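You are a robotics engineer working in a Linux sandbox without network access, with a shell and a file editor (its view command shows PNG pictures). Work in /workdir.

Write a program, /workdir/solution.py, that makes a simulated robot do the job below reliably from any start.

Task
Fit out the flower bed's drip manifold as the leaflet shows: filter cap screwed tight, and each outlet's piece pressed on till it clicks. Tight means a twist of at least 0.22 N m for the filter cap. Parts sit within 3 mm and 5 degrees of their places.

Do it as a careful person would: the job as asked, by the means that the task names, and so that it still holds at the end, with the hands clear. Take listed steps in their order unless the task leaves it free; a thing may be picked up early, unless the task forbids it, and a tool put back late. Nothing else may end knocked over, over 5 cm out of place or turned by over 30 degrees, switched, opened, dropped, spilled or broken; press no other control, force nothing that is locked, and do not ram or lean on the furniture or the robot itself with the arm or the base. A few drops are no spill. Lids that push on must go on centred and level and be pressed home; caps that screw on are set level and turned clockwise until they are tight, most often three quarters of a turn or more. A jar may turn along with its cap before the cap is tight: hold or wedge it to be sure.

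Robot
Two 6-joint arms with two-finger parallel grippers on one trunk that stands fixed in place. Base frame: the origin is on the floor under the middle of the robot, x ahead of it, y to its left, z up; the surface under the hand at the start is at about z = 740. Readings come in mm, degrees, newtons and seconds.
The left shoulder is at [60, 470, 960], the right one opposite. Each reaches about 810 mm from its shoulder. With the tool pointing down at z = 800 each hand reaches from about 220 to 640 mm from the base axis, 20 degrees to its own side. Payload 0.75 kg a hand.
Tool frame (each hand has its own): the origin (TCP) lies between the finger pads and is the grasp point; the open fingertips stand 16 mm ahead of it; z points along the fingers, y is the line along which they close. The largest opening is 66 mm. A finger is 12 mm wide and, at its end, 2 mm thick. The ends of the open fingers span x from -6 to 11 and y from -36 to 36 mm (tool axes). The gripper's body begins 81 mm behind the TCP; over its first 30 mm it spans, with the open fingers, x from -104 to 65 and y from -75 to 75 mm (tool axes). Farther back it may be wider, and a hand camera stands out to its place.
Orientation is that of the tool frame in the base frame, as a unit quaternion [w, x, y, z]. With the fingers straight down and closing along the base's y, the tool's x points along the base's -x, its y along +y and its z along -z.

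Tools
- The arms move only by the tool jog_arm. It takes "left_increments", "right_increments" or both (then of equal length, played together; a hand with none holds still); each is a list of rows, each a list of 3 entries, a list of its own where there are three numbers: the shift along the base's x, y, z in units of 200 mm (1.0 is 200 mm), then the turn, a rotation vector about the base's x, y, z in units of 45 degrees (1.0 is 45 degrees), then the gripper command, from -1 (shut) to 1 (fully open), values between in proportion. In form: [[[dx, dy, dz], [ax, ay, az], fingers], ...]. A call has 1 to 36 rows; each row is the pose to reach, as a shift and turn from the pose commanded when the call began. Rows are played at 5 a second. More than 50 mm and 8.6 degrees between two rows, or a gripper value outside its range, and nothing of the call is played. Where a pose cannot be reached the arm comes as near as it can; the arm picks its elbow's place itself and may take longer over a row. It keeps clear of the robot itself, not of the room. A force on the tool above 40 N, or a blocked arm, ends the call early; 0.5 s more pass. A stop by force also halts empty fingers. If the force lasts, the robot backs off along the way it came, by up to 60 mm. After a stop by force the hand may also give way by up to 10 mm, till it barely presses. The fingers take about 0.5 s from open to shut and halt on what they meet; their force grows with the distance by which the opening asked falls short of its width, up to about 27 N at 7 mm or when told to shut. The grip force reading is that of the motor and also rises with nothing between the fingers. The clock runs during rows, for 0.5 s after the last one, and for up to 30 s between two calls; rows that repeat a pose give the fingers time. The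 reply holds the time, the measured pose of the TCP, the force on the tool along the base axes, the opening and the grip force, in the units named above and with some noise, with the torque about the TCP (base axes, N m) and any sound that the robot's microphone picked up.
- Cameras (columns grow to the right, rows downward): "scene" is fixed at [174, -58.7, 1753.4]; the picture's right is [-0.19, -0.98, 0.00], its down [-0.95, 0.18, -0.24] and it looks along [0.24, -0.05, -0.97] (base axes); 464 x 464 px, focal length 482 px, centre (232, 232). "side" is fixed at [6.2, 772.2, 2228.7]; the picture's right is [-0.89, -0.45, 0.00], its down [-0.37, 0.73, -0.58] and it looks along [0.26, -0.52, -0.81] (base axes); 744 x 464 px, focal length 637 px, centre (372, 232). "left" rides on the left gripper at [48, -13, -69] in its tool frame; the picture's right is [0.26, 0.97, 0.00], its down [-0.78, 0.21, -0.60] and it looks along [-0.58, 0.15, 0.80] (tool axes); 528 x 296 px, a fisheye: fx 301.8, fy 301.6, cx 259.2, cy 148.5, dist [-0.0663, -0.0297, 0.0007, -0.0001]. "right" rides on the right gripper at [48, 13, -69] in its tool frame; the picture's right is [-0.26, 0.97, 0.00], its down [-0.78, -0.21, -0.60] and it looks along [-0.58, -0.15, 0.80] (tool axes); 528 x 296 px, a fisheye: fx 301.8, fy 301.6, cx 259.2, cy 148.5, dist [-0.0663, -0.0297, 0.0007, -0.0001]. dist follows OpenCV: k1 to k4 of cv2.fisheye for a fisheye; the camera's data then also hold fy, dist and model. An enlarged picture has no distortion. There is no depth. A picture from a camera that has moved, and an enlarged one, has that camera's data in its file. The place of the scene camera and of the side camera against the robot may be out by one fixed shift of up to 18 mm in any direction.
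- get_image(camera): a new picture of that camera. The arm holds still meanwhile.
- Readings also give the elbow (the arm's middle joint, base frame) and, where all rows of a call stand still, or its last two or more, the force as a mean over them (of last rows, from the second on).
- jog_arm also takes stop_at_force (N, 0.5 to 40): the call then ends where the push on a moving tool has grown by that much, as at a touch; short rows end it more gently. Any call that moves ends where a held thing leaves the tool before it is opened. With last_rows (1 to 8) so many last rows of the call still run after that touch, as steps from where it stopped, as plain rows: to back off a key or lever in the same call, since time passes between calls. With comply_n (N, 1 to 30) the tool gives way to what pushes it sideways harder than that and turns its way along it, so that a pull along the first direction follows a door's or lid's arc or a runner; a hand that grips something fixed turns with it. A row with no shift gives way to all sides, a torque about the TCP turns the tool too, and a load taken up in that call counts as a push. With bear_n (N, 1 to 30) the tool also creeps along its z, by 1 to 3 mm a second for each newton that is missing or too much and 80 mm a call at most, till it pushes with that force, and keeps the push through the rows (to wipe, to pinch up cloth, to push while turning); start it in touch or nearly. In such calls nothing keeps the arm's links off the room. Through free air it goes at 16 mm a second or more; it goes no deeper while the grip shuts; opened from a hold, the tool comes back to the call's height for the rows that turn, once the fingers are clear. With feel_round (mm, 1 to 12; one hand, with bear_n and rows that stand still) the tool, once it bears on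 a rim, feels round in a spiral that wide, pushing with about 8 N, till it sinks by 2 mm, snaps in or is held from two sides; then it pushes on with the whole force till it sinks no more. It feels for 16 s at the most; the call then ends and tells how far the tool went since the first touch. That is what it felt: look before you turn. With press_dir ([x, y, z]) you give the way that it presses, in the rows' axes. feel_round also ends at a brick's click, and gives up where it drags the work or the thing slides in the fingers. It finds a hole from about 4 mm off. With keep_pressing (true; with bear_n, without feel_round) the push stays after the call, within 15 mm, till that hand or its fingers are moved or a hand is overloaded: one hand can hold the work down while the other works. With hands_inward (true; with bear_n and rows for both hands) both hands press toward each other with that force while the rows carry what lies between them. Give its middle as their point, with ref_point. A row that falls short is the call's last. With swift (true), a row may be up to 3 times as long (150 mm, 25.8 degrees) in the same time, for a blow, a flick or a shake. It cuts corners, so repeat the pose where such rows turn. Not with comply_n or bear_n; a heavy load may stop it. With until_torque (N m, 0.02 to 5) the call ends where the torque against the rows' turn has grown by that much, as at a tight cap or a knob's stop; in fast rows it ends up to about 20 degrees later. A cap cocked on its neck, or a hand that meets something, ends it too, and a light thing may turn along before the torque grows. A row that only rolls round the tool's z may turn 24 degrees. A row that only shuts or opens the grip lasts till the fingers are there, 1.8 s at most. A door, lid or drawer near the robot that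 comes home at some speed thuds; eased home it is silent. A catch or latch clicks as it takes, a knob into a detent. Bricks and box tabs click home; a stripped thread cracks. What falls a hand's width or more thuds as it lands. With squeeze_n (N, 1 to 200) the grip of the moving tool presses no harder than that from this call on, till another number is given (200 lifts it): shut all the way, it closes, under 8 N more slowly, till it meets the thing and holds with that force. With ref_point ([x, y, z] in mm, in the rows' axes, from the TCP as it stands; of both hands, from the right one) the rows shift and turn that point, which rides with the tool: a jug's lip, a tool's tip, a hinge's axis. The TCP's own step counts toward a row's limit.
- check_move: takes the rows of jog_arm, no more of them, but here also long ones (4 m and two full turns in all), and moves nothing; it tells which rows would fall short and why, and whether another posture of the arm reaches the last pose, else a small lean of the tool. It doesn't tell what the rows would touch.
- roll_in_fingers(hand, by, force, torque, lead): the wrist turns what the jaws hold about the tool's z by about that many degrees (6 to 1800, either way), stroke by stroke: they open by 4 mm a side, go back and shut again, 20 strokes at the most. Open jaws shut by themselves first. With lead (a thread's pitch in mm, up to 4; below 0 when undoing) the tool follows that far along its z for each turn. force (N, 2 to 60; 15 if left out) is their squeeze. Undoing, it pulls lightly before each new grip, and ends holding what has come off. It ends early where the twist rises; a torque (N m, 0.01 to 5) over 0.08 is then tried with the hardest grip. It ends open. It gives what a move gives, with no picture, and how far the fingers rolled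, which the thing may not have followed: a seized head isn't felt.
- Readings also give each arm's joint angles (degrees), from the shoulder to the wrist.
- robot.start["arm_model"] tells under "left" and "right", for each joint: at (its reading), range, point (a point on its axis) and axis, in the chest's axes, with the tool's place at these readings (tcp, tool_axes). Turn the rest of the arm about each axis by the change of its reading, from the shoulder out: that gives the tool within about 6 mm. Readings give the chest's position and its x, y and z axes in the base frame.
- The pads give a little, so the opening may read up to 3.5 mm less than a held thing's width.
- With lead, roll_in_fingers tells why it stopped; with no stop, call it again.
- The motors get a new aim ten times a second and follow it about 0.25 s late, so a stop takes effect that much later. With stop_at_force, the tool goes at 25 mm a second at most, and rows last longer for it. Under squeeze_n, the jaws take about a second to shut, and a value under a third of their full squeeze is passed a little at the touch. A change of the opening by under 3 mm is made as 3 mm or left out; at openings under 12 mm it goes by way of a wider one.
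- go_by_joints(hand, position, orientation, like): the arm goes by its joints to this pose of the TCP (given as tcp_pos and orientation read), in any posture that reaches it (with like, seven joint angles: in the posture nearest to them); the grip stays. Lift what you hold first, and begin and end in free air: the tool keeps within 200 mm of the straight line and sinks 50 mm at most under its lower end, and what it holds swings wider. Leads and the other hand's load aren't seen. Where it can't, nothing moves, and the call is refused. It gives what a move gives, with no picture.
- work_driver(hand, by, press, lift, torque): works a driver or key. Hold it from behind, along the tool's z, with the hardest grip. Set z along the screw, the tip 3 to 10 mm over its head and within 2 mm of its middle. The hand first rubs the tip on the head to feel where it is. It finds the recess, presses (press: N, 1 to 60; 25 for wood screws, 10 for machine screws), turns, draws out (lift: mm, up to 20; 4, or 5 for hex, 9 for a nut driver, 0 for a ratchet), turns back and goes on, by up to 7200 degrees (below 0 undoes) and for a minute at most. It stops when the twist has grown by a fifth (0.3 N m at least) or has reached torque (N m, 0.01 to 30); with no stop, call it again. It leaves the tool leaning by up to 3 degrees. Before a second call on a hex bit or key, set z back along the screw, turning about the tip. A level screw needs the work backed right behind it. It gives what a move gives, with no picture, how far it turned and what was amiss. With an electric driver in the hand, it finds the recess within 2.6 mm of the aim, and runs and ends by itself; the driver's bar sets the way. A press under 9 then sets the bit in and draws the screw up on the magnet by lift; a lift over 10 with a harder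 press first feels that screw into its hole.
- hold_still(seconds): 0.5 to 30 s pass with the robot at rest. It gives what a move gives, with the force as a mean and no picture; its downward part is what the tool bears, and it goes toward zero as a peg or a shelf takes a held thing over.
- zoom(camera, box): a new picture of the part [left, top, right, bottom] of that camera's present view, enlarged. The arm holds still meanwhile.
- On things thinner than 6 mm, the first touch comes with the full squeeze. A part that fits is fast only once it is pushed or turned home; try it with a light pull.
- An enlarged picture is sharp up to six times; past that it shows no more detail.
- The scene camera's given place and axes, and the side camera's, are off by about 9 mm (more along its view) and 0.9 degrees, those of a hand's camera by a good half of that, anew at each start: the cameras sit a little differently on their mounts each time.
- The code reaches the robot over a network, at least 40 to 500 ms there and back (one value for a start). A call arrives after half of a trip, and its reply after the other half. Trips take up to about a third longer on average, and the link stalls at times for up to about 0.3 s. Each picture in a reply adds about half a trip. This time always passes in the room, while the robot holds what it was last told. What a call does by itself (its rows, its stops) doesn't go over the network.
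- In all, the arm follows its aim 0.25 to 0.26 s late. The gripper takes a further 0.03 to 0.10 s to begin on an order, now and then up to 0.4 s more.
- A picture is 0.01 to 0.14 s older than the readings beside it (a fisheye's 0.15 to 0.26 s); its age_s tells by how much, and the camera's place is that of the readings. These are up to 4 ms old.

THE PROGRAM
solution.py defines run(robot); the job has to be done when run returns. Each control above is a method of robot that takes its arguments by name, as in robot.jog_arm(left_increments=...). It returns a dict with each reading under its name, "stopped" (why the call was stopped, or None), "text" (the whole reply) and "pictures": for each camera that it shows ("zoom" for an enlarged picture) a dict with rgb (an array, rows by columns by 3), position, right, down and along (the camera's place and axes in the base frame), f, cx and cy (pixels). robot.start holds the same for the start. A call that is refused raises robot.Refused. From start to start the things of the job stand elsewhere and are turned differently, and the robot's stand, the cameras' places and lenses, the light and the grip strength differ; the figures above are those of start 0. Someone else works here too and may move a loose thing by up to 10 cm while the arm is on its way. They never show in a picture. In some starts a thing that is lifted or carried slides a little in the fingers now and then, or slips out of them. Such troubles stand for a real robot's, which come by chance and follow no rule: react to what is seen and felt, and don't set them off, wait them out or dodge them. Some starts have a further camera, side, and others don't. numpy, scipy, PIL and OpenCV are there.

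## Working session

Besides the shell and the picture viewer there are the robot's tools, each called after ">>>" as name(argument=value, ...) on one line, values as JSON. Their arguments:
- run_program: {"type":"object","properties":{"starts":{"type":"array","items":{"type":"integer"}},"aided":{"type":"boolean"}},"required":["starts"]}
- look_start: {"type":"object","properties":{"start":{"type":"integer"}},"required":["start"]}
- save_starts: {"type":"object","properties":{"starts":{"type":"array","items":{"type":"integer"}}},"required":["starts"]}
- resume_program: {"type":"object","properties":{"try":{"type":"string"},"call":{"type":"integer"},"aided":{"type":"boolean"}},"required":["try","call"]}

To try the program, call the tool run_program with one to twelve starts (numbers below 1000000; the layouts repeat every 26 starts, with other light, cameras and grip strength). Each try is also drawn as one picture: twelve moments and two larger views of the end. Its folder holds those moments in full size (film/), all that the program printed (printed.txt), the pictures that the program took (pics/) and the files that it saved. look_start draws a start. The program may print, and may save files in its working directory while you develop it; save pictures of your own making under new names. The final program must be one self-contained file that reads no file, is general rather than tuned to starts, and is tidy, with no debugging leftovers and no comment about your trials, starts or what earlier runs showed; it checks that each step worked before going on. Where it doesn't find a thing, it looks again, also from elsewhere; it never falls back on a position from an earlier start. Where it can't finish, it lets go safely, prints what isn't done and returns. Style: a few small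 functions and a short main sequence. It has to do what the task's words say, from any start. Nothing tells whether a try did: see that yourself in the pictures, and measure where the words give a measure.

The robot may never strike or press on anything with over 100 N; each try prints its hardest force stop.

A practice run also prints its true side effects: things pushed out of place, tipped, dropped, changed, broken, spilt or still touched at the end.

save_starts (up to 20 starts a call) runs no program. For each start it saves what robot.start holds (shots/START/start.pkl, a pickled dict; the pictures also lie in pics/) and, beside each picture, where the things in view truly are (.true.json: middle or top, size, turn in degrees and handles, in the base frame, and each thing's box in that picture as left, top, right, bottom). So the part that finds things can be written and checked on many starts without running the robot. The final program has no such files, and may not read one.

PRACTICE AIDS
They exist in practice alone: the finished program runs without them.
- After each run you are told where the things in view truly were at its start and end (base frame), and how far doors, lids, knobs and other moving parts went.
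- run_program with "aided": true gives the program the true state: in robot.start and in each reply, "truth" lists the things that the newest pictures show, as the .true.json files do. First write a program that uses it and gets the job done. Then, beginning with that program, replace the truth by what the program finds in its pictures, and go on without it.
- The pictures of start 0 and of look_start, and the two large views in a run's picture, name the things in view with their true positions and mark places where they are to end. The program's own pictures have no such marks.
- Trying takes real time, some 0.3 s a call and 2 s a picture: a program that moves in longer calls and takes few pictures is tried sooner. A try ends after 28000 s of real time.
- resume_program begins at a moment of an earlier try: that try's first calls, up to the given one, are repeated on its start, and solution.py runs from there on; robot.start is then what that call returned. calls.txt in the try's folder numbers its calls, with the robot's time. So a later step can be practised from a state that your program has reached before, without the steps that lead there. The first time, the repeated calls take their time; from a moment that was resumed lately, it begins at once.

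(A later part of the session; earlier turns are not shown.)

```bash
cd /workdir && cat src/10_geom.py src/30_things.py src/60_arm.py src/55_clear.py
```

```text
"""Fits out the drip manifold in the leaflet's order: screen, sealing ring, filter cap, outlets 1 to 6.

Things are found by fitting their outlines to pictures, and the arms calibrate themselves on the manifold.
Each part is fetched, set on its seat and then checked: by sight, by the cap's twist or by the piece's click.
"""
from contextlib import suppress
from dataclasses import dataclass, field
from functools import partial
from itertools import product

import cv2
import numpy as np
from scipy import ndimage
from scipy.optimize import least_squares
from scipy.spatial.transform import Rotation

# ---------------------------------------------------------------- geometry (mm, degrees)
X, Y, Z = np.eye(3)
TABLE = 740.0
norm, inv = np.linalg.norm, np.linalg.inv


def unit(v):
    return v / np.maximum(norm(v, axis=-1, keepdims=True), 1e-9)


def turn(vector):
    return Rotation.from_rotvec(vector, degrees=True).as_matrix()


def turn_of(matrix):
    return Rotation.from_matrix(matrix).as_rotvec(degrees=True)


def frame(rotation=np.eye(3), origin=(0, 0, 0)):
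    pose = np.eye(4)
    pose[:3, :3], pose[:3, 3] = rotation, origin
    return pose


def shift(vector):
    return frame(origin=vector)


def spin(vector, about=np.zeros(3)):
    return shift(about) @ frame(turn(vector)) @ shift(-about)


def apply(pose, points):
    return np.asarray(points, float) @ pose[:3, :3].T + pose[:3, 3]


def heading(v):
    return np.degrees(np.arctan2(v[1], v[0]))


def swing(a, b):
    """The shortest turn that takes direction a to direction b."""
    axis = np.cross(a, b)
    return unit(axis) * np.degrees(np.arctan2(norm(axis), a @ b))


def raised(pose, height):
    return shift(height * Z) @ pose


def straight(start, goal, step, angle):
    """Evenly spaced poses after start up to goal, no farther apart than this step and angle."""
    way, twist = goal[:3, 3] - start[:3, 3], turn_of(goal[:3, :3] @ start[:3, :3].T)
    count = int(max(norm(way) / step, norm(twist) / angle)) + 1
    return np.array([frame(turn(twist * k) @ start[:3, :3], start[:3, 3] + way * k)
                     for k in np.arange(1, count + 1) / count])


@dataclass(eq=False)
class Kind:
    """A sort of part. Its z runs from the open end to the top."""
    name: str
    tone: str
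    shape: Shape
    radius: float
    length: float
    waist: float                        # the height at which it is gripped
    width: float                        # its width there
    face: float                         # the height of the face that the fingertips press on
    slants: tuple = (60, 70, 52, 80)    # the fingers' angles to its axis, the best first
    seat: float = 60                    # the height of its open end over the table when it is set on
    entry: float = 9                    # how far above that it first meets the manifold
    stages: tuple = (1.2,)              # the heights over the seat by which it is lowered
    shut: float = 0                     # the opening that is asked for to hold it
    span: float = 0                     # the opening with which it is pressed
    crisp: float = 1                    # the share of its outline that shows well from afar


def dripper(tone, edges):
    body = lathe(edges, [(8.97, 0), (8.97, 10.5), (10.95, 12.1), (10.95, 21.1), (9.47, 23.1)], 0.5)
    nozzle = lathe("dark", [(2.95, 23.1), (2.95, 28.1), (1.95, 30.1)], 0.5)
    return Kind(tone + " dripper", tone, body + nozzle, 11, 30, 17, 22, 23, span=12)


def screen_shape():
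    ends = lathe("blue", [(10, 0), (11, 1), (11, 7)], 0.6) + lathe("blue", [(11, 55), (11, 61), (10, 62)], 0.6)
    return Shape(ends.edges, ends.solids + lathe("blue", [(10.8, 7), (10.8, 55)], 20).solids)


UPRIGHT = (0, 15, 28, 36, 44, 52, 60)
RED_DRIPPER, GREEN_DRIPPER = dripper("red", "warm"), dripper("green", "green")
SPRAYER = Kind("sprayer", "blue", lathe("blue", [(8.97, 0), (8.97, 22.1), (3.7, 28.1)], 0.5)
               + lathe("dark", [(2.95, 28.1), (2.95, 40)])
               + lathe("blue", [(2.95, 40), (10.9, 45.1), (10.9, 47.1)], 0.5), 11, 47, 17, 18, 47)
BUBBLER = Kind("bubbler", "orange",
               lathe("warm", [(8.97, 0), (8.97, 10.4), (12.35, 16), (12.35, 29.8), (8.2, 34)], 0.5),
               12.3, 34, 22, 24.5, 34)
STOPPER = Kind("stopper", "white", lathe("any", [(9, 0), (9, 16), (7.5, 18)], 0.5), 9, 18, 12, 18, 18, UPRIGHT)
SCREEN = Kind("filter screen", "blue", screen_shape(), 11, 62, 53, 22, 62, UPRIGHT, 40, 42, (32, 1), crisp=0.8)
RING = Kind("sealing ring", "red", lathe("warm", [(24.1, 0), (24.1, 7.8)], bore=18), 24, 8, 3, 48, 8,
            UPRIGHT[:5], 60, 44, (26, 17), shut=35)
CAP = Kind("filter cap", "grey", lathe("any", [(23.35, 0), (23.35, 42.3), (19.5, 45)]), 23.5, 45, 35, 47, 45,
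           UPRIGHT, 68, 36, (17, 8.5))
OUTLET_PIECES = (RED_DRIPPER, SPRAYER, GREEN_DRIPPER, BUBBLER, RED_DRIPPER, STOPPER)
KINDS = (SCREEN, RING, CAP, RED_DRIPPER, SPRAYER, GREEN_DRIPPER, BUBBLER, STOPPER)

# The manifold's frame lies under the middle of its slab, with x from the filter to outlet 6.
FILTER_X = -108
OUTLET_X = -50 + 36 * np.arange(6)
SLAB = box((-164.5, 164.5), (-54.5, 54.5), (0.5, 21.5))
OUTLET = lathe("dark", [(8.9, 46), (8.9, 60)], 2) + lathe("brass", [(3.5, 60), (3.5, 66.9), (2.35, 68.9)], 0.7)
MANIFOLD = sum((OUTLET.at(shift(x * X)) for x in OUTLET_X),
               block("grey", SLAB, 4) + block("label", box((-70, 150), (-55, -31), (22, 22.1)), 3)
               + lathe("dark", [(12.7, 0), (12.7, 233), (10.7, 236)], 3).at(frame(turn(90 * Y), (-84, 0, 40.2)))
               + lathe("dark", [(23.9, 22), (23.9, 60), (17, 60), (17, 80.5), (15.5, 82)], 1.5).at(shift(FILTER_X * X)))

# The leaflet's frame lies at the middle of its lower edge, with x pointing away from the robot.
LEAFLET_FACE = frame(turn(-62 * Y))
LEAFLET_SHEET = apply(LEAFLET_FACE, box((0, 282), (-211, 211), (-2, 0)))


# ---------------------------------------------------------------- moving an arm
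OPEN = 66.0
FRICTION = np.array([0.17, 1.2, 0.46, 0.1, 0.2, 0.16])
SMALLEST_STEP = np.array([0.05, 0.12, 0.08, 0.1, 0.1, 0.2])
STIFFNESS = np.array([3.5, 3.5, 3.5, 1.75, 1.75, 1.75])
PACE = (30, 48, 75), (5, 10, 48)    # mm a row by elbow angle: a stretched arm has to go slowly
PAD = np.array([2.5, 0, 11])
WIDE_BOX = [70, 0, 458, 170]


class Setback(Exception):
    """A step did not work as meant; it may be tried again."""


def sag(joints):
    """How far the arm's weight drags each joint beyond its order."""
    upper, fore, roll, pitch = np.sin(np.radians([joints[..., 1] + 11.3, joints[..., 1] + joints[..., 2],
                                                  joints[..., 3], joints[..., 4]]))
    drags = 0, 1.43 * upper + 0.36 * fore, 0.43 * fore, -0.6 * fore * roll * pitch, 0, 0
    return np.stack(np.broadcast_arrays(*drags), -1)


class Arm:
    """One arm. Its joints stick, so each order leads its goal by a learned bias and friction band."""

    def __init__(self, robot, side):
        self.robot, self.side, self.lens = robot, side, robot.start["pictures"][side]
        self.chain = Chain(robot.start["arm_model"][side], robot.start["chest position"])
        self.offsets, self.tool = np.zeros(6), frame()
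        self.bias, self.band, self.opening, self.clicked = np.zeros(6), FRICTION, OPEN, False
        self.note(robot.start)
        self.order, self.lost, self.wood = self.reading, True, wood_colour(self.lens["rgb"])
        self.given_mount = inv(self.reading) @ View(self.lens, self.wood).pose
        self.mount = Fit(self.given_mount)
        self.rest, self.load = np.array([-50.0, -25, 122, 0, 83, 0]), None

    def note(self, reply):
        self.reply, self.width = reply, reply[self.side + "_width"]
        self.clicked |= any(sound in reply["text"].partition("heard")[2] for sound in ("snap", "click"))
        quaternion = np.roll(reply[self.side + "_orientation"], -1)
        self.locate(frame(Rotation.from_quat(quaternion).as_matrix(), reply[self.side + "_tcp_pos"]))
        DBG_NOTE(self, reply)

    def locate(self, reading):
        self.reading, self.joints = reading, self.chain.angles(reading)
        if np.isnan(self.joints).any():
            self.joints = np.delete(self.reply[self.side + "_joint angles"], 2)

    @property
    def parked(self):
        return abs(self.joints - self.rest).max() < 6

    @property
    def held(self):
        """The held part in the base frame; `load` has it in the tool's frame."""
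        return Part(self.load.kind, self.pose() @ self.load.pose)

    def pose(self, joints=None):
        """Where the tool truly is at these (or the present) joint readings."""
        return self.chain.pose((self.joints if joints is None else joints) + self.offsets) @ self.tool

    def angles(self, pose):
        return self.chain.angles(pose @ inv(self.tool)) - self.offsets

    def leeway(self, joints):
        """Degrees left to the joint limits, a straight elbow or a straight wrist; below 0 if none."""
        low = np.maximum(self.chain.limits[0], [-100, -55, 24, -135, 10, -180])
        high = np.minimum(self.chain.limits[1] - 0.5, [180, 180, 180, 135, 180, 180])
        return np.nan_to_num(np.minimum(joints - low, high - joints) * (1, 2.5, 1, 1, 1, 1), nan=-99).min(-1)

    def jog(self, poses, **options):
        rows = [[((p[:3, 3] - self.order[:3, 3]) / 200).round(9).tolist(),
                 (turn_of(p[:3, :3] @ self.order[:3, :3].T) / 45).round(9).tolist(),
                 float(2 * self.opening / OPEN - 1)] for p in poses]
        self.note(self.robot.jog_arm(**{self.side + "_increments": rows}, **options))
        stopped = self.reply["stopped"] or ("cannot reach" if "out of reach" in self.reply["text"] else "")
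        self.order, self.lost = (self.reading, True) if stopped else (poses[-1], self.lost)
        return stopped

    def ordered(self, joints):
        return self.chain.pose(np.clip(joints, *(self.chain.limits + [[0.3], [-0.3]])))

    def play(self, orders, **options):
        """Sends joint orders as tool rows of allowed size. Returns why they were stopped, if they were."""
        if self.lost:
            self.regain()
        poses, stopped = [self.order], ""
        for joints in orders:
            poses.extend(straight(poses[-1], self.ordered(joints), np.interp(joints[2], *PACE), 8.3))
        for first in range(1, len(poses), 36):
            stopped = stopped or self.jog(poses[first:first + 36], **options)
        return stopped

    def neutral(self, joints):
        """The order under which the joints rest at these angles without straining either way."""
        return joints - sag(joints) + self.bias

    def follow(self, path, free=True):
        """Moves along joint goals and rests there. In free air it learns from how far it missed."""
        steps = np.diff(np.vstack([self.joints, path]), axis=0)
        pull = np.sign(steps) * (abs(steps) * len(path) > SMALLEST_STEP)
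        orders = self.neutral(path) + pull * self.band
        stopped = self.play([*orders, *[orders[-1]] * 4, self.neutral(path[-1])])
        miss = np.clip(path[-1] - self.joints, -0.5, 0.5) * abs(pull[-1]) * free
        DBG_FOLLOW(self, path, pull, miss)
        if stopped:
            raise Setback("the %s arm %s" % (self.side, stopped))
        self.bias = np.clip(self.bias + 0.25 * miss, -1, 1)
        self.band = np.clip(self.band + 0.15 * miss * pull[-1], 0.4 * FRICTION, 2 * FRICTION)

    def line(self, start, goal, step):
        return self.angles(straight(start, goal, step, step / 4))

    def glide(self, goal, step, free=True):
        """Moves the tool straight to a pose."""
        path = self.line(self.pose(), goal, step)
        if self.leeway(path).min() < -7:
            raise Setback("the %s arm cannot reach" % self.side)
        self.follow(path, free)

    def touch(self, goal, step=3):
        """Glides to a pose on the way to which the tool may meet something."""
        self.glide(goal, step, free=False)

    def settle(self, goal, within=0.7, point=PAD):
        """Glides to a pose and corrects until the given point of the tool is there."""
        for attempt in range(6):
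            if norm(apply(self.pose() - goal, point) * (1, 1, 0.4)) < within + 0.08 * attempt:
                break
            self.glide(goal, 6)

    def grip(self, opening):
        """Works the fingers while the arm keeps still, with no strain on its joints."""
        self.play([self.neutral(self.joints)])
        self.opening = min(opening, OPEN)
        self.jog([self.order] * (20 if 0 < opening < self.width else 5))

    def lean(self, joints, force):
        """How far beyond their neutral order the joints must go to push straight down with a force.
        Only the shoulder is driven past its friction, so the tool does not wander."""
        heights = self.pose(joints + 0.01 * np.eye(7, 6))[:, 2] @ np.r_[PAD, 1]
        torques = force * (heights[6] - heights[:6]) / np.radians(10)
        return torques / STIFFNESS + self.band * np.eye(6)[1]

    def press(self, joints, low, high):
        forces = [*np.arange(low, high, 1.5), high, high, high]
        return self.play([self.neutral(joints) + self.lean(joints, force) for force in forces])

    def twist(self, poses, **options):
        """Turns what is gripped through these poses, bearing on it rather than lifting it."""
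        path = self.angles(poses)
        steps = np.diff(path, axis=0)
        pull = np.where(abs(steps) > 0.03, np.sign(steps), np.eye(6)[1])
        orders = self.neutral(path[1:]) + pull * self.band
        stopped = self.play([*orders, orders[-1]], **options)
        if stopped and "torque" not in stopped:
            raise Setback("the %s arm %s" % (self.side, stopped))

    def regain(self):
        """Makes the commanded pose known again, which it is not after a stop, by ordering it outright."""
        target = self.ordered(self.neutral(self.joints))
        with suppress(self.robot.Refused):
            self.note(self.robot.go_by_joints(
                hand=self.side, position=target[:3, 3].tolist(), like=self.reply[self.side + "_joint angles"],
                orientation=np.roll(Rotation.from_matrix(target[:3, :3]).as_quat(), 1).tolist()))
            self.order, self.lost = (self.reading, True) if self.reply["stopped"] else (target, False)
        DBG("regain", self.side, self.lost)

    def look(self, at=None, size=30, fingers=True):
        """A wide picture from the hand's camera, or a close one of what lies within `size` of a point."""
        camera, window = self.pose() @ self.mount.pose, WIDE_BOX
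        if at is not None:
            x, y, z = apply(inv(camera), at)
            flat = (np.array([[x, y]]) + [[-size], [size]]) / max(z, 30)
            angle = np.arctan(norm(flat, axis=1, keepdims=True))
            angle *= np.polyval([*self.lens["dist"][::-1], 1], angle ** 2)
            low, high = unit(flat) * angle * self.lens["f"] + (self.lens["cx"], self.lens["cy"])
            limit = np.array(self.lens["rgb"].shape[1::-1])
            low = np.clip(low, 0, limit - 20)
            window = [int(v) for v in (*low, *np.clip(high, low + 20, limit))]
        view = View(self.robot.zoom(camera=self.side, box=window)["pictures"]["zoom"], self.wood)
        self.locate(view.pose @ inv(self.given_mount))
        view.pose = self.pose() @ self.mount.pose
        for finger in both_fingers(FINGER_TIP, self.width) + both_fingers(
                np.vstack([FINGER_TIP[1::2], FINGER_ROOT]), self.width) if fingers else []:
            view.cover(apply(self.pose(), finger))
        return view

    def find_camera(self):
        """Finds where the camera truly sits on the hand, from the outline of the open fingers."""
        left, right = (block("dark", tip, 0.5) for tip in both_fingers(FINGER_TIP, self.width))
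        tips = Shape(np.vstack([left.edges, right.edges]))
        tips.edges = tips.edges[tips.edges[:, 2] > -15.5]
        view = self.look(apply(self.pose(), 8 * Z), 70, fingers=False)
        guesses = [shift(view.pose[:3, 2] * depth) @ self.pose() for depth in (0, -7, 7)]
        seen = max((fit(view, tips, guess, (3.5, 3.5, 6, 0.3, 0.3, 0.3), view.pose) for guess in guesses),
                   key=lambda result: result.count)
        DBG("mount", self.side, seen.share, (inv(seen.pose) @ view.pose)[:3, 3])
        if seen.share > max(self.mount.share, 0.5):
            self.mount = Fit(inv(seen.pose) @ view.pose, seen.share)

    def route(self, goal, obstacles):
        """The lowest joint path to a pose that rises, crosses clear of everything and comes down."""
        start, options, carried = self.pose(), [], [self.load.hull] if self.load else []
        points = np.vstack([HAND_POINTS, *both_fingers(FINGER_POINTS, self.width), *carried])
        for detour, height in product((0, 1), (0, 800, 840, 880, 930, 990)):
            ends = []
            for pose in (start, goal):
                rise = max(height - pose[2, 3], 0)
                inward = unit((self.chain.shoulder - pose[:3, 3]) * (1, 1, 0))
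                ends.append(shift(rise * (Z + 0.3 * inward)) @ pose)
            up, down = self.line(start, ends[0], 25), self.line(goal, ends[1], 25)[::-1]
            stops = [up[-1], *[np.r_[q[0], -15, 108, 0, 87, 0] for q in (up[-1], down[0])] * detour, down[0]]
            if np.isnan(self.angles(goal)).any() or self.leeway(np.vstack([up, down])).min() < -3:
                continue
            across = [np.linspace(a, b, int(norm((b - a) * (1.6, 1.3, 1, 0.8, 1, 0.8)) / 6) + 2)[1:-1]
                      for a, b in zip(stops, stops[1:])]
            path = np.vstack([self.joints, up, *across, down, self.angles(goal)])
            poses = self.pose(path)
            clear = room(poses, points, obstacles)
            need = np.minimum(*(clear[i] - 4 + 0.2 * norm(poses[:, :3, 3] - poses[i, :3, 3], axis=1) for i in (0, -1)))
            spare = (clear - np.minimum(need, 25)).min()
            path = path[1:][norm(np.diff(path, axis=0), axis=1) > 1e-6]
            if spare >= 0:
                return path
            options.append((spare, clear.min() > min(clear[0], clear[-1], 8) - 2, path))
        options = [option for option in options if option[1]]
        if not options:
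            raise Setback("no clear way for the %s arm" % self.side)
        return max(options, key=lambda option: option[0])[2]

    def travel(self, goal, obstacles):
        path = self.route(goal, obstacles)
        if len(path):
            self.follow(path)


# ---------------------------------------------------------------- keeping clear of things
FINGER_TIP = np.array([(x, y, z) for i, j in product((0, 1), repeat=2) for x, y, z in (
    ((-0.4, 9.5)[i], (0, 2.1)[j], 16), ((-12, 15.9)[i], (3.3, 16.2)[j], -16))])
FINGER_ROOT = np.vstack([box((-25, 21), (4, 25), [-34]), box((-31, 31), (5, 27), (-48, -58))])


def grid(xs, ys, zs, step):
    return box(*(np.linspace(a, b, int((b - a) / step) + 2) for a, b in (xs, ys, zs)))


def both_fingers(points, opening):
    return [(points + Y * opening / 2) * (1, side, 1) for side in (1, -1)]


FINGER_POINTS = np.vstack([
    box(np.linspace(np.interp(z, (-45, -16, 16), (-32, -14, -0.4)), np.interp(z, (-52, -38, 16), (31, 22, 9.5)), 4),
        (np.interp(z, (-34, 16), (5, 0)), np.interp(z, (-40, 16), (27, 2.1))), [z])
    for z in (16, 10, 4, -3, -11, -20, -30, -41, -53)])
HAND_POINTS = np.vstack([
    grid((-22, 26), (-75, 75), (-105, -80), 26), grid((-30, 32), (-32, 32), (-230, -110), 45),
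    apply(frame(turn(30 * Y), (-102, 0, -90)), grid((0, 46), (-22, 22), (-26, 0), 27)),
    apply(frame(turn(-36 * Y), (48, 0, -69)), grid((-8, 9), (-22, 22), (-16, 0), 18))])


@dataclass
class Obstacle:
    """A box (three half sizes) or a cylinder (radius and half length) around a pose."""
    pose: np.ndarray
    half: tuple

    def distance(self, points):
        local = abs(apply(inv(self.pose), points))
        if len(self.half) == 2:
            local = np.stack([np.hypot(local[..., 0], local[..., 1]), local[..., 2]], -1)
        beyond = local - self.half
        return norm(np.maximum(beyond, 0), axis=-1) + np.minimum(beyond.max(-1), 0)


def room(poses, points, obstacles, table=True):
    """For each pose, the least distance of the points that ride with it from the obstacles."""
    placed = np.einsum("nij,pj->npi", poses[:, :3, :3], points) + poses[:, None, :3, 3]
    least = placed[..., 2].min(1) - TABLE if table else np.full(len(poses), 999.0)
    reach = norm(points, axis=1).max() + 60
    for obstacle in obstacles:
        near = obstacle.distance(poses[:, :3, 3]) < reach
        least[near] = np.minimum(least[near], obstacle.distance(placed[near]).min(1))
    return least


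def hand_room(poses, opening, obstacles):
    """The hand's clearance; its body wants 3 mm more than the fingers, which may go down to the table."""
    fingers = np.vstack(both_fingers(FINGER_POINTS, opening))
    return np.minimum(room(poses, HAND_POINTS, obstacles) - 3, room(poses, fingers, obstacles, table=False))
```

```bash
cd /workdir && cat src/70_bench.py; cat dev/m_two.py; cat dev/dbg.py; cat build.py
```

```text
# ---------------------------------------------------------------- finding the things
@dataclass(eq=False)
class Part:
    kind: Kind
    pose: np.ndarray
    trust: float = 1.0      # how sure it is that it lies there
    fast: bool = False      # it is right home on its seat
    missed: int = 0         # how often it was looked for there in vain

    @property
    def middle(self):
        return apply(self.pose, Z * self.kind.length / 2)

    @property
    def stands(self):
        return abs(self.pose[2, 2]) > 0.7

    @property
    def floor(self):
        return self.middle[2] - (self.kind.length / 2 if self.stands else self.kind.width / 2)

    @property
    def reversed(self):
        return self.pose @ spin(180 * X, Z * self.kind.length / 2)

    @property
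    def hull(self):
        rim = about(Z, np.arange(0, 360, 30)) @ X * self.kind.radius
        return apply(self.pose, np.vstack([rim, rim + Z * self.kind.length]))

    def facing(self, tool, always=False):
        """The same pose; if the part stands, turned about its own axis so that its y is the tool's."""
        y = self.pose[:3, :3].T @ tool[:3, 1]
        return self.pose @ spin((heading(y) - 90) * Z * (always or self.stands))

    def obstacles(self, base=frame()):
        return [Obstacle(base @ self.pose @ shift(Z * (p[0, 1] + p[-1, 1]) / 2), (p[:, 0].max(), np.ptp(p[:, 1]) / 2))
                for p, _, _ in self.kind.shape.solids]


def resting(kind, place, tilt, yaw=0, floor=TABLE):
    """The pose of a part that stands (tilt 0 or 180) or lies (90) with its middle over a place."""
    height = (kind.radius + kind.width / 2) / 2 if tilt == 90 else kind.length / 2
    slope = np.degrees((kind.radius - kind.width / 2) / kind.length) * (tilt == 90)
    rotation = turn(yaw * Z) @ turn((tilt - slope) * Y)
    return frame(rotation, (place[0], place[1], floor + height)) @ shift(-Z * kind.length / 2)


def on_table(pose):
    return frame(turn(heading(pose[:3, 0]) * Z), (*pose[:2, 3], TABLE))


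def best_match(view, patches, yaws):
    """The pose on the table at which flat patches (map, plane, x range, y range) match their maps best."""
    found, cell, count = [], 3.0, 400
    lens = np.array([[view.focal, 0, view.centre[0]], [0, view.focal, view.centre[1]], [0, 0, 1]])
    for yaw in yaws:
        corner = frame(turn(yaw * Z), (520, 0, TABLE)) @ shift(-(X + Y) * cell * count / 2)
        score = 0
        for image, height, xs, ys in patches:
            plane = inv(view.pose) @ corner @ shift((np.mean(xs), np.mean(ys), height))
            flat = cv2.warpPerspective(image, lens @ plane[:3, [0, 1, 3]] * (cell, cell, 1), (count, count),
                                       flags=cv2.INTER_LINEAR | cv2.WARP_INVERSE_MAP, borderValue=0.3)
            score = score + cv2.blur(flat, (int(np.ptp(xs) / cell) | 1, int(np.ptp(ys) / cell) | 1)) / len(patches)
        row, column = np.unravel_index(score.argmax(), score.shape)
        found.append((score.max(), corner @ shift((column * cell, row * cell, 0))))
    return max(found, key=lambda match: match[0])[1]


def tone_map(view, tone):
    return view.tones[TONES.index(tone)]


def find_manifold(view):
    dark = tone_map(view, "dark")
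    pale = tone_map(view, "grey") * (1 - dark)
    patches = [(dark, 45, (-80, 145), (-9, 9)), (dark, 60, (-126, -90), (-18, 18)),
               (pale, 22, (-70, 160), (34, 52)), (pale, 22, (-70, 160), (-52, -34)),
               (tone_map(view, "label") / 2, 22, (-68, 148), (-52, -34)),
               (tone_map(view, "brass"), 45, (-160, -138), (-6, 6)),
               *[(view.timber, 10, (-150, 150), (side * 64, side * 76)) for side in (-1, 1)],
               *[(view.timber / 2, 10, (side * 174, side * 186), (-50, 50)) for side in (-1, 1)]]
    pose = best_match(view, patches, range(0, 360, 4))
    return fit(view, MANIFOLD, pose, (6, 5, 8, 0.3, 0.3, 1.5))


def fit_manifold(view, shape, guess, spread, pivot):
    """The outlets are all alike, so the fit is tried one outlet farther each way as well."""
    rough, fine = fit(view, shape, guess, spread, pivot).pose, np.minimum(np.divide(spread, 2), (3, 3, 3, 1, 1, 1))
    return best_fit(fit(view, shape, rough @ shift(step * X), fine, pivot) for step in (0, -36, 36))


def find_leaflet(view):
    paper = tone_map(view, "white")
    patches = [(paper, 6, (2, 10), ys) for ys in ((-208, -190), (-190, 0), (0, 190), (190, 208))]
    patches += [(view.timber, 0, (-12, -3), ys) for ys in ((-210, 0), (0, 210))]
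    patches += [(view.timber, 6, (2, 10), (side * 214, side * 232)) for side in (-1, 1)]
    patches += [(paper, 100, (20, 70), (-190, 190))]
    pose = best_match(view, patches, range(-50, 51, 2))
    return fit(view, block("white", LEAFLET_SHEET, 5), pose, (5, 6, 5, 0.3, 0.7, 1.5))


def blobs(view, tone, least, most):
    """The middle pixels of the free patches of a tone whose area on the table (mm2) is in this range."""
    mask = (tone_map(view, tone) > 0.5) & (view.free > 0)
    _, _, stats, middles = cv2.connectedComponentsWithStats(mask.astype(np.uint8))
    areas = stats[1:, 4] * (apply(inv(view.pose), view.ground(middles[1:], TABLE + 20))[:, 2] / view.focal) ** 2
    return middles[1:][(least < areas) & (areas < most)]


def gapes(view, part):
    """Whether a standing part shows its dark, open end on top."""
    top = part.middle + Z * part.kind.length / 2
    rim = top + about(Z, np.arange(0, 360, 30)) @ X * 0.8 * part.kind.radius
    shades = sample(view.rgb, view.project(np.vstack([top, rim]))[None])[0].sum(1)
    return shades[0] < 0.75 * np.median(shades[1:])


def recognise(view, kinds, near, floor=TABLE):
    """The part, of these like-coloured kinds, whose outline best explains the colour near a place."""
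    pixels = np.argwhere((tone_map(view, kinds[0].tone) > 0.5) & (view.free > 0))[:, ::-1]
    pixels = pixels[norm(view.ground(pixels, near[2]) - near, axis=1) < max(max(k.length, 2 * k.radius) for k in kinds)]
    if len(pixels) < 20:
        return None
    centres = [view.project(near), np.percentile(pixels, (2, 98), axis=0).mean(0)]
    centres = centres[:1 + (norm(np.subtract(*view.ground(centres, near[2]))) > 3)]
    found = []
    for kind, centre in product(kinds, centres):
        lies = [(90, yaw) for yaw in range(0, 180 if kind is SCREEN else 360, 30)] * (kind is not RING)
        for tilt, yaw in [(0, 0)] + [(180, 0)] * (kind not in (RING, SCREEN)) + lies:
            middle = view.ground(centre, Part(kind, resting(kind, near, tilt, 0, floor)).middle[2])
            result = fit(view, kind.shape, resting(kind, middle, tilt, yaw, floor),
                         (2.5, 2.5, 1, 0, 0, 10 * (tilt == 90)), shift(middle))
            whole = len(kind.shape.outline(apply(inv(result.pose), view.pose[:3, 3]))[0])
            part = Part(kind, result.pose, result.count / (kind.crisp * whole + 1))
            if tilt == 90 or kind not in (CAP, STOPPER) or gapes(view, part) == (tilt == 180):
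                found.append(part)
    part = max(found, key=lambda part: part.trust)
    DBG("recognise", near, [(round(part.trust, 2), part.kind.name, part.pose[:3, 2].round(1))])
    return part if part.trust > 0.52 else None


class Bench:
    """What is known of the things on the table, and the fixed cameras that watch them."""

    def __init__(self, robot):
        self.robot, self.arms = robot, [Arm(robot, "left"), Arm(robot, "right")]
        fixed = {name: p for name, p in robot.start["pictures"].items() if name in ("scene", "side")}
        self.woods = {name: wood_colour(picture["rgb"]) for name, picture in fixed.items()}
        self.cameras = {name: View(fixed[name], self.woods[name]) for name in sorted(fixed)}
        self.manifold = self.leaflet = None
        self.loose, self.fitted, self.tried, self.calibrated = [], [], [], False

    @property
    def clicked(self):
        return any(arm.clicked for arm in self.arms)

    def listen(self):
        for arm in self.arms:
            arm.clicked = False

    def shape(self, but=None):
        return sum((part.kind.shape.at(part.pose) for part in self.fitted if part is not but), MANIFOLD)

    def floor(self, place):
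        return TABLE + 22 * (abs(apply(inv(self.manifold), place)[:2]) < (165, 55)).all()

    def obstacles(self, but=None):
        m = self.manifold
        fixed = [] if m is None else [
            Obstacle(shift(TABLE * Z), (185, 700, 103)),
            Obstacle(m @ shift(11 * Z), (165, 55, 11)), Obstacle(m @ frame(turn(90 * Y), (-8, 0, 40)), (14, 160)),
            Obstacle(m @ shift((FILTER_X, 0, 41)), (24, 19)), Obstacle(m @ shift((FILTER_X, 0, 71)), (17, 11)),
            *[Obstacle(m @ shift((x, 0, 55)), half) for x in OUTLET_X for half in ((9, 5), (4, 14))],
            Obstacle(self.leaflet @ LEAFLET_FACE @ shift((141, 0, -40)), (151, 219, 46))]
        return sum([part.obstacles() for part in self.loose if part is not but]
                   + [part.obstacles(m) for part in self.fitted if part is not but], fixed)

    def park(self, but=None):
        for arm in self.arms:
            if arm is not but and not arm.parked:
                arm.travel(arm.pose(arm.rest), self.obstacles())

    def send(self, arm, goal):
        self.park(but=arm)
        arm.travel(goal, self.obstacles())

    def look(self, camera, at=None, size=50):
        """A picture from a fixed camera: all of it, or enlarged to what lies within `size` of a point."""
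        whole = self.cameras[camera]
        if at is None:
            return View(self.robot.get_image(camera=camera)["pictures"][camera], self.woods[camera], whole.pose)
        half = size * whole.focal / apply(inv(whole.pose), at)[2]
        middle = np.clip(whole.project(at), half, whole.size - half)
        window = [int(v) for v in (*np.maximum(middle - half, 0), *np.minimum(middle + half, whole.size))]
        return View(self.robot.zoom(camera=camera, box=window)["pictures"]["zoom"], self.woods[camera], whole.pose)

    def find_furniture(self):
        """Finds the manifold and the leaflet, with the next camera where one fails."""
        manifold = leaflet = Fit(None)
        for camera in 2 * list(self.cameras):
            view = self.look(camera)
            if manifold.share < 0.5:
                rough, doubt = find_manifold(view).pose, (3, 3, 8, 0.5, 0.5, 1)
                if self.calibrated:
                    rough, doubt = on_table(rough), (4, 4, 0.5, 0, 0, 1)
                manifold = fit(self.look(camera, rough[:3, 3] + 30 * Z, 190), self.shape(), rough, doubt)
            if leaflet.share < 0.35:
                leaflet = find_leaflet(view)
            DBG("furniture", camera, manifold.share, manifold.pose[:3, 3], heading(manifold.pose[:3, 0]), leaflet.share, leaflet.pose[:3, 3], heading(leaflet.pose[:3, 0]))
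            if manifold.share >= 0.5 and leaflet.share >= 0.35:
                self.manifold, self.leaflet = on_table(manifold.pose), on_table(leaflet.pose)
                return
        raise Setback("the manifold or its leaflet is not to be seen")

    def viewpoints(self, arm, count):
        """Safe poses, as unlike as may be, from which the hand's camera faces the manifold."""
        poses = []
        for far, x, aside, tilt in product((230, 140), (0, -70, 70), (0, -35, 35, -70, 70), (15, -10, 35, 50)):
            target = apply(self.manifold, (x, 0, 50))
            rotation = turn((heading(target - arm.chain.shoulder) + aside) * Z) @ turn((180 - tilt) * Y)
            poses.append(frame(rotation, target + rotation @ (0.17, 0, -0.98) * far))
        poses = np.array(poses)
        poses = poses[(arm.leeway(arm.angles(poses)) > 12) & (arm.angles(poses)[:, 2] > 45)
                      & (poses[:, 2, 3] > TABLE + 125) & (hand_room(poses, OPEN, self.obstacles()) > 45)]
        joints, chosen = arm.angles(poses) * (2, 2, 1, 0.7, 0.7, 0.4), [0]
        while len(chosen) < min(count, len(poses)):
            chosen.append(norm(joints[:, None] - joints[chosen], axis=2).min(1).argmax())
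        return poses[chosen]

    def adjust(self, sightings, rough):
        """Solves for the joint offsets, the tool errors and the manifold's pose. Returns the sightings that agree."""
        doubt = np.r_[np.tile([1.5, 0.5, 0.7, 4, 2, 4, 1, 0.7, 1, 0.4, 0.4, 0.4], 2), 20, 20, 1]

        def errors(values):
            x = values * doubt
            self.manifold = rough @ frame(turn(x[26] * Z), (x[24], x[25], 0))
            for arm, own in zip(self.arms, (x[:12], x[12:24])):
                arm.offsets, arm.tool = own[:6], frame(turn(own[9:]), own[6:9])
            gaps = [inv(self.manifold) @ arm.pose(joints) @ arm.mount.pose @ seen for arm, joints, seen in sightings]
            return np.array([np.r_[gap[:3, 3] / 0.7, turn_of(gap[:3, :3]) / 0.25] for gap in gaps])

        def misses(values):
            error = errors(values).ravel()
            return np.r_[error / (1 + (error / 3) ** 2) ** 0.25, values]

        left = errors(least_squares(misses, np.zeros(27)).x)
        DBG("adjust", [round(norm(e), 1) for e in left])
        return [sighting for sighting, error in zip(sightings, left) if norm(error) < 7]

    def take_sightings(self, arm, sightings, rough):
        """Looks at the manifold from several poses of this arm, until six sightings agree."""
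        agreed = 0
        for pose in self.viewpoints(arm, 10):
            arm.travel(pose, self.obstacles())
            if arm.mount.share < 0.9:
                arm.find_camera()
            view, spread = arm.look(), (8, 8, 6, 2, 2, 2) if agreed > 1 else (14, 14, 9, 3, 3, 4)
            result = fit_manifold(view, self.shape(), self.manifold, spread, shift(arm.pose()[:3, 3]))
            DBG("sighting", arm.side, result.share, result.count, arm.joints)
            if result.share > 0.55 and result.count > 150:
                sightings.append((arm, arm.joints, inv(view.pose) @ result.pose))
                agreed = sum(sighting[0] is arm for sighting in self.adjust(sightings, rough))
            if agreed == 6:
                break
        self.park()
        if agreed < 4 or not arm.mount.share:
            raise Setback("the %s hand's camera does not make out the manifold" % arm.side)

    def calibrate(self):
        """Learns each arm's true geometry, and the fixed cameras' true poses, by looking at the manifold."""
        sightings, rough = [], self.manifold
        self.adjust(sightings, rough)
        for arm in self.arms:
            arm.opening = OPEN
            self.take_sightings(arm, sightings, rough)
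        self.find_furniture()
        if norm(apply(self.manifold - rough, SLAB), axis=1).max() > 6:
            raise Setback("the manifold has been moved")
        self.adjust(self.adjust(sightings, rough), rough)
        DBG("calibrated", self.manifold[:3, 3], heading(self.manifold[:3, 0]), [a.offsets for a in self.arms], [a.tool[:3, 3] for a in self.arms])
        DBG_SAVE("sightings", [(a.side, q, a.mount.pose @ s) for a, q, s in sightings])
        for camera, whole in self.cameras.items():
            view = self.look(camera, self.manifold[:3, 3] + 30 * Z, 210)
            result = fit_manifold(view, self.shape(), self.manifold, (9, 9, 14, 0.6, 0.6, 0.7), whole.pose)
            DBG("camera", camera, result.share)
            if result.share > 0.5:
                whole.pose = self.manifold @ inv(result.pose) @ whole.pose
        self.calibrated = True

    def survey(self, look, kinds=KINDS):
        """Adds the loose parts of these kinds that a camera shows."""
        view = look()
        for body in [apply(self.leaflet, LEAFLET_SHEET)] + [apply(self.manifold, part.hull) for part in self.fitted]:
            view.cover(body, 2)
        for tone in dict.fromkeys(kind.tone for kind in sorted(kinds, key=lambda k: k.tone in ("grey", "white"))):
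            if tone in ("grey", "white"):
                view.cover(apply(self.manifold, SLAB), 2)
            least, most = {"grey": (700, 4500), "white": (100, 750)}.get(tone, (50, 1800))
            for pixel in blobs(view, tone, least, most):
                place = view.ground(pixel, self.floor(view.ground(pixel, TABLE + 33)) + 14)
                known = any(norm(view.ground(pixel, p.middle[2]) - p.middle) < max(p.kind.length / 2, p.kind.radius) + 4
                            for p in self.loose if p.kind in kinds or p.trust > 0.8)
                if 170 < place[0] < 860 and abs(place[1]) < 760 and not known:
                    alike = [kind for kind in KINDS if kind.tone == tone]
                    self.loose += filter(None, [recognise(look(place, 60), alike, place, place[2] - 14)])

    def take_stock(self):
        """Finds the manifold, the leaflet and the loose parts, with both arms out of the way."""
        self.park()
        self.find_furniture()
        if not self.calibrated:
            DBG_LEAFLET(self)
            self.calibrate()
        self.loose = []
        self.survey(partial(self.look, "scene"))
        for seat in [seat for seat in self.fitted if seat.missed]:    # it is empty if its part lies on the table
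            supplied = max(OUTLET_PIECES.count(seat.kind), 1)
            if sum(part.kind is seat.kind for part in self.loose + self.fitted) > supplied:
                self.fitted.remove(seat)

    def lookouts(self):
        """Ways to look over the table: each fixed camera, then each hand's camera from several places."""
        self.park()
        yield from (partial(self.look, camera) for camera in self.cameras)
        for arm, waist, joints in product(self.arms, (-10, 20, 50), ([-5, 95, 0, 70, 0], [20, 62, 0, 55, 0])):
            pose = arm.pose(np.r_[waist, joints])
            if hand_room(pose[None], OPEN, self.obstacles())[0] > 40:
                arm.opening = OPEN
                self.send(arm, pose)
                yield arm.look

    def find(self, kind):
        """The surest loose part of this kind. Places that were tried before count for less, and while
        there is no likely part it is looked for from everywhere."""
        def trust(part):
            tries = sum(norm(part.middle - place) < 15 for place in self.tried)
            return part.trust * (part.kind is kind) * 0.85 ** tries

        lookouts = self.lookouts()
        while max(map(trust, self.loose), default=0) < 0.5 and (look := next(lookouts, None)):
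            self.survey(look, [kind])
        if not any(map(trust, self.loose)):
            raise Setback("no %s is to be seen" % kind.name)
        part = max(self.loose, key=trust)
        self.tried.append(part.middle)
        return part

    def see_seat(self, arm, seat):
        """The seat's pose as this hand's camera shows it; follows the manifold if that has shifted."""
        spot = (self.manifold @ seat.pose)[:3, 3]
        view = arm.look(spot, 90)
        view.cover(arm.held.hull if arm.load else apply(self.manifold, seat.hull))
        seen = fit_twice(view, self.shape(but=seat), self.manifold, (1.5, 1.5, 1.2, 0.4, 0.4, 0.4),
                         (6, 6, 1, 0.2, 0.2, 2), shift(spot))
        DBG_IMG("seat", seen)
        DBG("seat", seen.share, seen.count, DIFF(self.manifold, seen.pose, shift(spot)))
        found = (seen.pose @ seat.pose)[:3, 3]
        if seen.share < 0.35 or norm(found - spot) > 9:
            raise Setback("the manifold is not where it was")
        if norm((found - spot)[:2]) > 2:
            self.manifold = on_table(seen.pose)
        return frame(self.manifold[:3, :3], found)
_fit_part = fit_part
class Enough(Exception): pass
_n = [0]
def fit_part(bench, seat):
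    _n[0] += 1
    if seat.kind is CAP or _n[0] > 4: raise Enough
    _fit_part(bench, seat)
_job = run
def run(robot):
    with suppress(Enough): _job(robot)


import pickle, time, os
np.set_printoptions(precision=2, suppress=True, linewidth=250, legacy='1.25')
_LOG = open('log.txt', 'w'); _REC = open('rec.pkl', 'wb'); _S = {'t': 0, 'call': 0, 'fit': None}
def _f(x):
    return '%.2f' % x if isinstance(x, (float, np.floating)) else str(x).replace('array', '')
def DBG(*a):
    print('#%d %.0fs' % (_S['call'], _S['t']), *map(_f, a), file=_LOG, flush=True)
def DBG_SAVE(name, x):
    pickle.dump((name, _S['call'], x), _REC); _REC.flush()
def DBG_FIT(view, shape, guess, res, terms, support, ch):
    res.dbg = (view, terms[3], support, ch, guess)
def DBG_IMG(name, *results):
    results = [r for r in results if hasattr(r, 'dbg')]
    if not results: return
    view = results[0].dbg[0]; im = np.clip(view.rgb * 1.2, 0, 255).astype(np.uint8)
    for r in results:
        for q, s in zip(np.round(r.dbg[1]).astype(int), r.dbg[2]): im[q[1], q[0]] = (0, 255, 255) if s > .4 else (255, 0, 255)
    cv2.imwrite('d%04d_%s.jpg' % (_S['call'], name.replace(' ', '_')), im[..., ::-1], [cv2.IMWRITE_JPEG_QUALITY, 92, cv2.IMWRITE_JPEG_SAMPLING_FACTOR, cv2.IMWRITE_JPEG_SAMPLING_FACTOR_444])
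    DBG_SAVE('img', (name, view.pose, [(r.dbg[4], r.pose, r.share) for r in results], np.packbits(view.free)))
def DBG_NOTE(arm, r):
    _S['t'] = r['time']; h = arm.side
    DBG_SAVE('note', (h, r['time'], getattr(arm, 'order', None), arm.reading, r.get(h + '_mean force', r[h + '_wrist_force']), r[h + '_moment'], arm.width, r['stopped']))
    extra = [l for l in r['text'].split('\n') if not l.startswith(('time', 'left_', 'right_', 'chest', 'left joints allow', 'right joints allow', 'stops so far'))]
    if extra: DBG('TEXT', h, extra)
def DBG_FOLLOW(arm, path, pull, miss):
    DBG('   mv', arm.side[0], len(path), arm.pose(path[-1])[:3, 3].round(1), 'err', (arm.pose()[:3, 3] - arm.pose(path[-1])[:3, 3]).round(1), 'miss', miss, 'pull', pull[-1].round(1), 'bias', arm.bias, 'band', arm.band)
class _Counted:
    def __init__(s, robot): s._r = robot; s.start = robot.start; s.Refused = robot.Refused
    def __getattr__(s, k):
        def call(**kw):
            _S['call'] += 1
            r = getattr(s._r, k)(**kw)
            if r.get('truth'): _S['truth'] = r['truth']; DBG_SAVE('truth', r['truth'])
            return r
        return call
def TRUTH(name):
    return [(t['centre'], t['tilt'], t['yaw']) for t in _S.get('truth', []) if t['name'] in name]
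_run = run
def run(robot):
    t = time.time()
    try: _run(_Counted(robot))
    finally: DBG('real', time.time() - t, 'cpu', time.process_time())
def DBG_LOOK(arm, at):
    arm.look(at, 50); DBG('LOOK', [(t['name'], t['centre'], t['tilt'], t['yaw']) for t in _S.get('truth', []) if norm(np.subtract(t['centre'], at)[:2]) < 15])
def DIFF(a, b, pivot):
    d = inv(pivot) @ b @ inv(a) @ pivot
    return np.r_[d[:3, 3], turn_of(d[:3, :3])].round(1)
def DBG_LEAFLET(bench):
    v = bench.look("scene", apply(bench.leaflet @ LEAFLET_FACE, (141, 0, 0)), 230)
    q = v.project(apply(bench.leaflet @ LEAFLET_FACE, [(282, 211, 0), (282, -211, 0), (0, -211, 0), (0, 211, 0)]))
    H = cv2.getPerspectiveTransform(q.astype(np.float32), np.float32([(0, 0), (480, 0), (480, 320), (0, 320)]))
    cv2.imwrite('leaflet.png', cv2.warpPerspective(np.clip(v.rgb * 1.2, 0, 255).astype(np.uint8), H, (480, 320))[..., ::-1])
import sys,glob,re
arg=sys.argv[1] if len(sys.argv)>1 else ''
s=''.join(open(f).read() for f in sorted(glob.glob('/workdir/src/*.py')))
if arg=='final':
    s=''.join(l for l in s.splitlines(True) if not l.strip().startswith('DBG'))
    s=re.sub(r'    result = (Fit\(nudged.*)\n    return result\n',r'    return \1\n',s)
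else:
    if arg: s+='\n\n'+open(arg).read()
    s+=open('/workdir/dev/dbg.py').read()
compile(s,'solution.py','exec')
open('/workdir/solution.py','w').write(s)
```

```bash
cd /workdir && ls runs | tail -20; cat dev/show.py; sed -n 108,145p runs/032_start696343/calls.txt | cut -c1-260; ls runs/032_start696343/pics | sed -n 1,200p | grep png | tr '\n' ' '
```

```text
031_start189391
031_start247772
031_start339010
031_start358137
031_start40740
031_start43272
031_start475294
031_start492709
031_start499907
031_start732439
032_start101390
032_start155029
032_start263854
032_start461697
032_start478369
032_start487422
032_start582065
032_start696343
033_start155029
033_start696343
exec(open('/workdir/dev/off.py').read())
fs=[]
for a in sys.argv[3:]:
    if '_start' in a: P=picsof('/workdir/runs/'+a)
    else: fs.append(P[min(P,key=lambda c:abs(c-int(a)-.1))])
mont(fs,'/workdir/v/a.png',int(sys.argv[1]),float(sys.argv[2]))
108 269.3 s jog_arm
109 271.6 s jog_arm
110 272.4 s jog_arm
111 277.3 s jog_arm
112 279.8 s jog_arm
113 279.9 s zoom
114 287.9 s jog_arm
115 290.1 s jog_arm
116 290.3 s zoom
117 290.7 s zoom
118 292.7 s jog_arm
119 294.6 s jog_arm
120 296.5 s jog_arm
121 299.8 s jog_arm
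122 301.6 s jog_arm
123 303.5 s jog_arm
124 305.4 s jog_arm
125 307.6 s jog_arm
126 307.8 s zoom
127 308.8 s jog_arm
128 310.5 s jog_arm
129 314.0 s jog_arm
130 316.6 s jog_arm
131 316.8 s zoom
132 317.2 s zoom
133 318.9 s jog_arm
134 320.8 s jog_arm
135 328.7 s jog_arm
136 332.0 s jog_arm
137 332.1 s get_image
138 333.2 s zoom
139 333.9 s get_image
140 334.2 s zoom
141 336.0 s zoom
142 336.7 s zoom
143 337.3 s zoom
144 338.0 s zoom
145 338.6 s zoom
000_left.png 000_right.png 000_scene.png 000_side.png 008_scene.png 009_zoom.png 012_zoom.png 013_zoom.png 016_zoom.png 019_zoom.png 023_zoom.png 026_zoom.png 029_zoom.png 034_zoom.png 035_zoom.png 038_zoom.png 039_zoom.png 043_zoom.png 047_zoom.png 051_zoom.png 054_zoom.png 057_scene.png 058_zoom.png 059_zoom.png 060_zoom.png 061_scene.png 062_zoom.png 063_zoom.png 064_zoom.png 065_zoom.png 066_zoom.png 067_zoom.png 068_zoom.png 069_zoom.png 070_zoom.png 071_zoom.png 076_zoom.png 083_zoom.png 087_zoom.png 088_zoom.png 098_zoom.png 104_zoom.png 105_zoom.png 109_zoom.png 116_scene.png 117_zoom.png 118_scene.png 119_zoom.png 120_zoom.png 121_zoom.png 122_zoom.png 123_zoom.png 124_zoom.png 125_zoom.png 126_zoom.png 127_zoom.png 131_zoom.png 139_zoom.png 142_zoom.png 143_zoom.png 153_zoom.png 159_zoom.png 160_zoom.png 166_scene.png 167_zoom.png 168_scene.png 169_zoom.png 170_zoom.png 171_zoom.png 172_zoom.png 173_zoom.png 174_zoom.png 175_zoom.png 176_zoom.png 180_zoom.png 181_zoom.png 188_scene.png 189_zoom.png 190_scene.png 191_zoom.png 192_zoom.png 193_zoom.png 194_zoom.png 195_zoom.png 196_zoom.png 197_zoom.png 198_zoom.png 201_zoom.png 202_zoom.png 208_scene.png 209_zoom.png 210_scene.png 211_zoom.png 212_zoom.png 213_zoom.png 214_zoom.png 215_zoom.png 216_zoom.png 217_zoom.png 218_zoom.png 
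```

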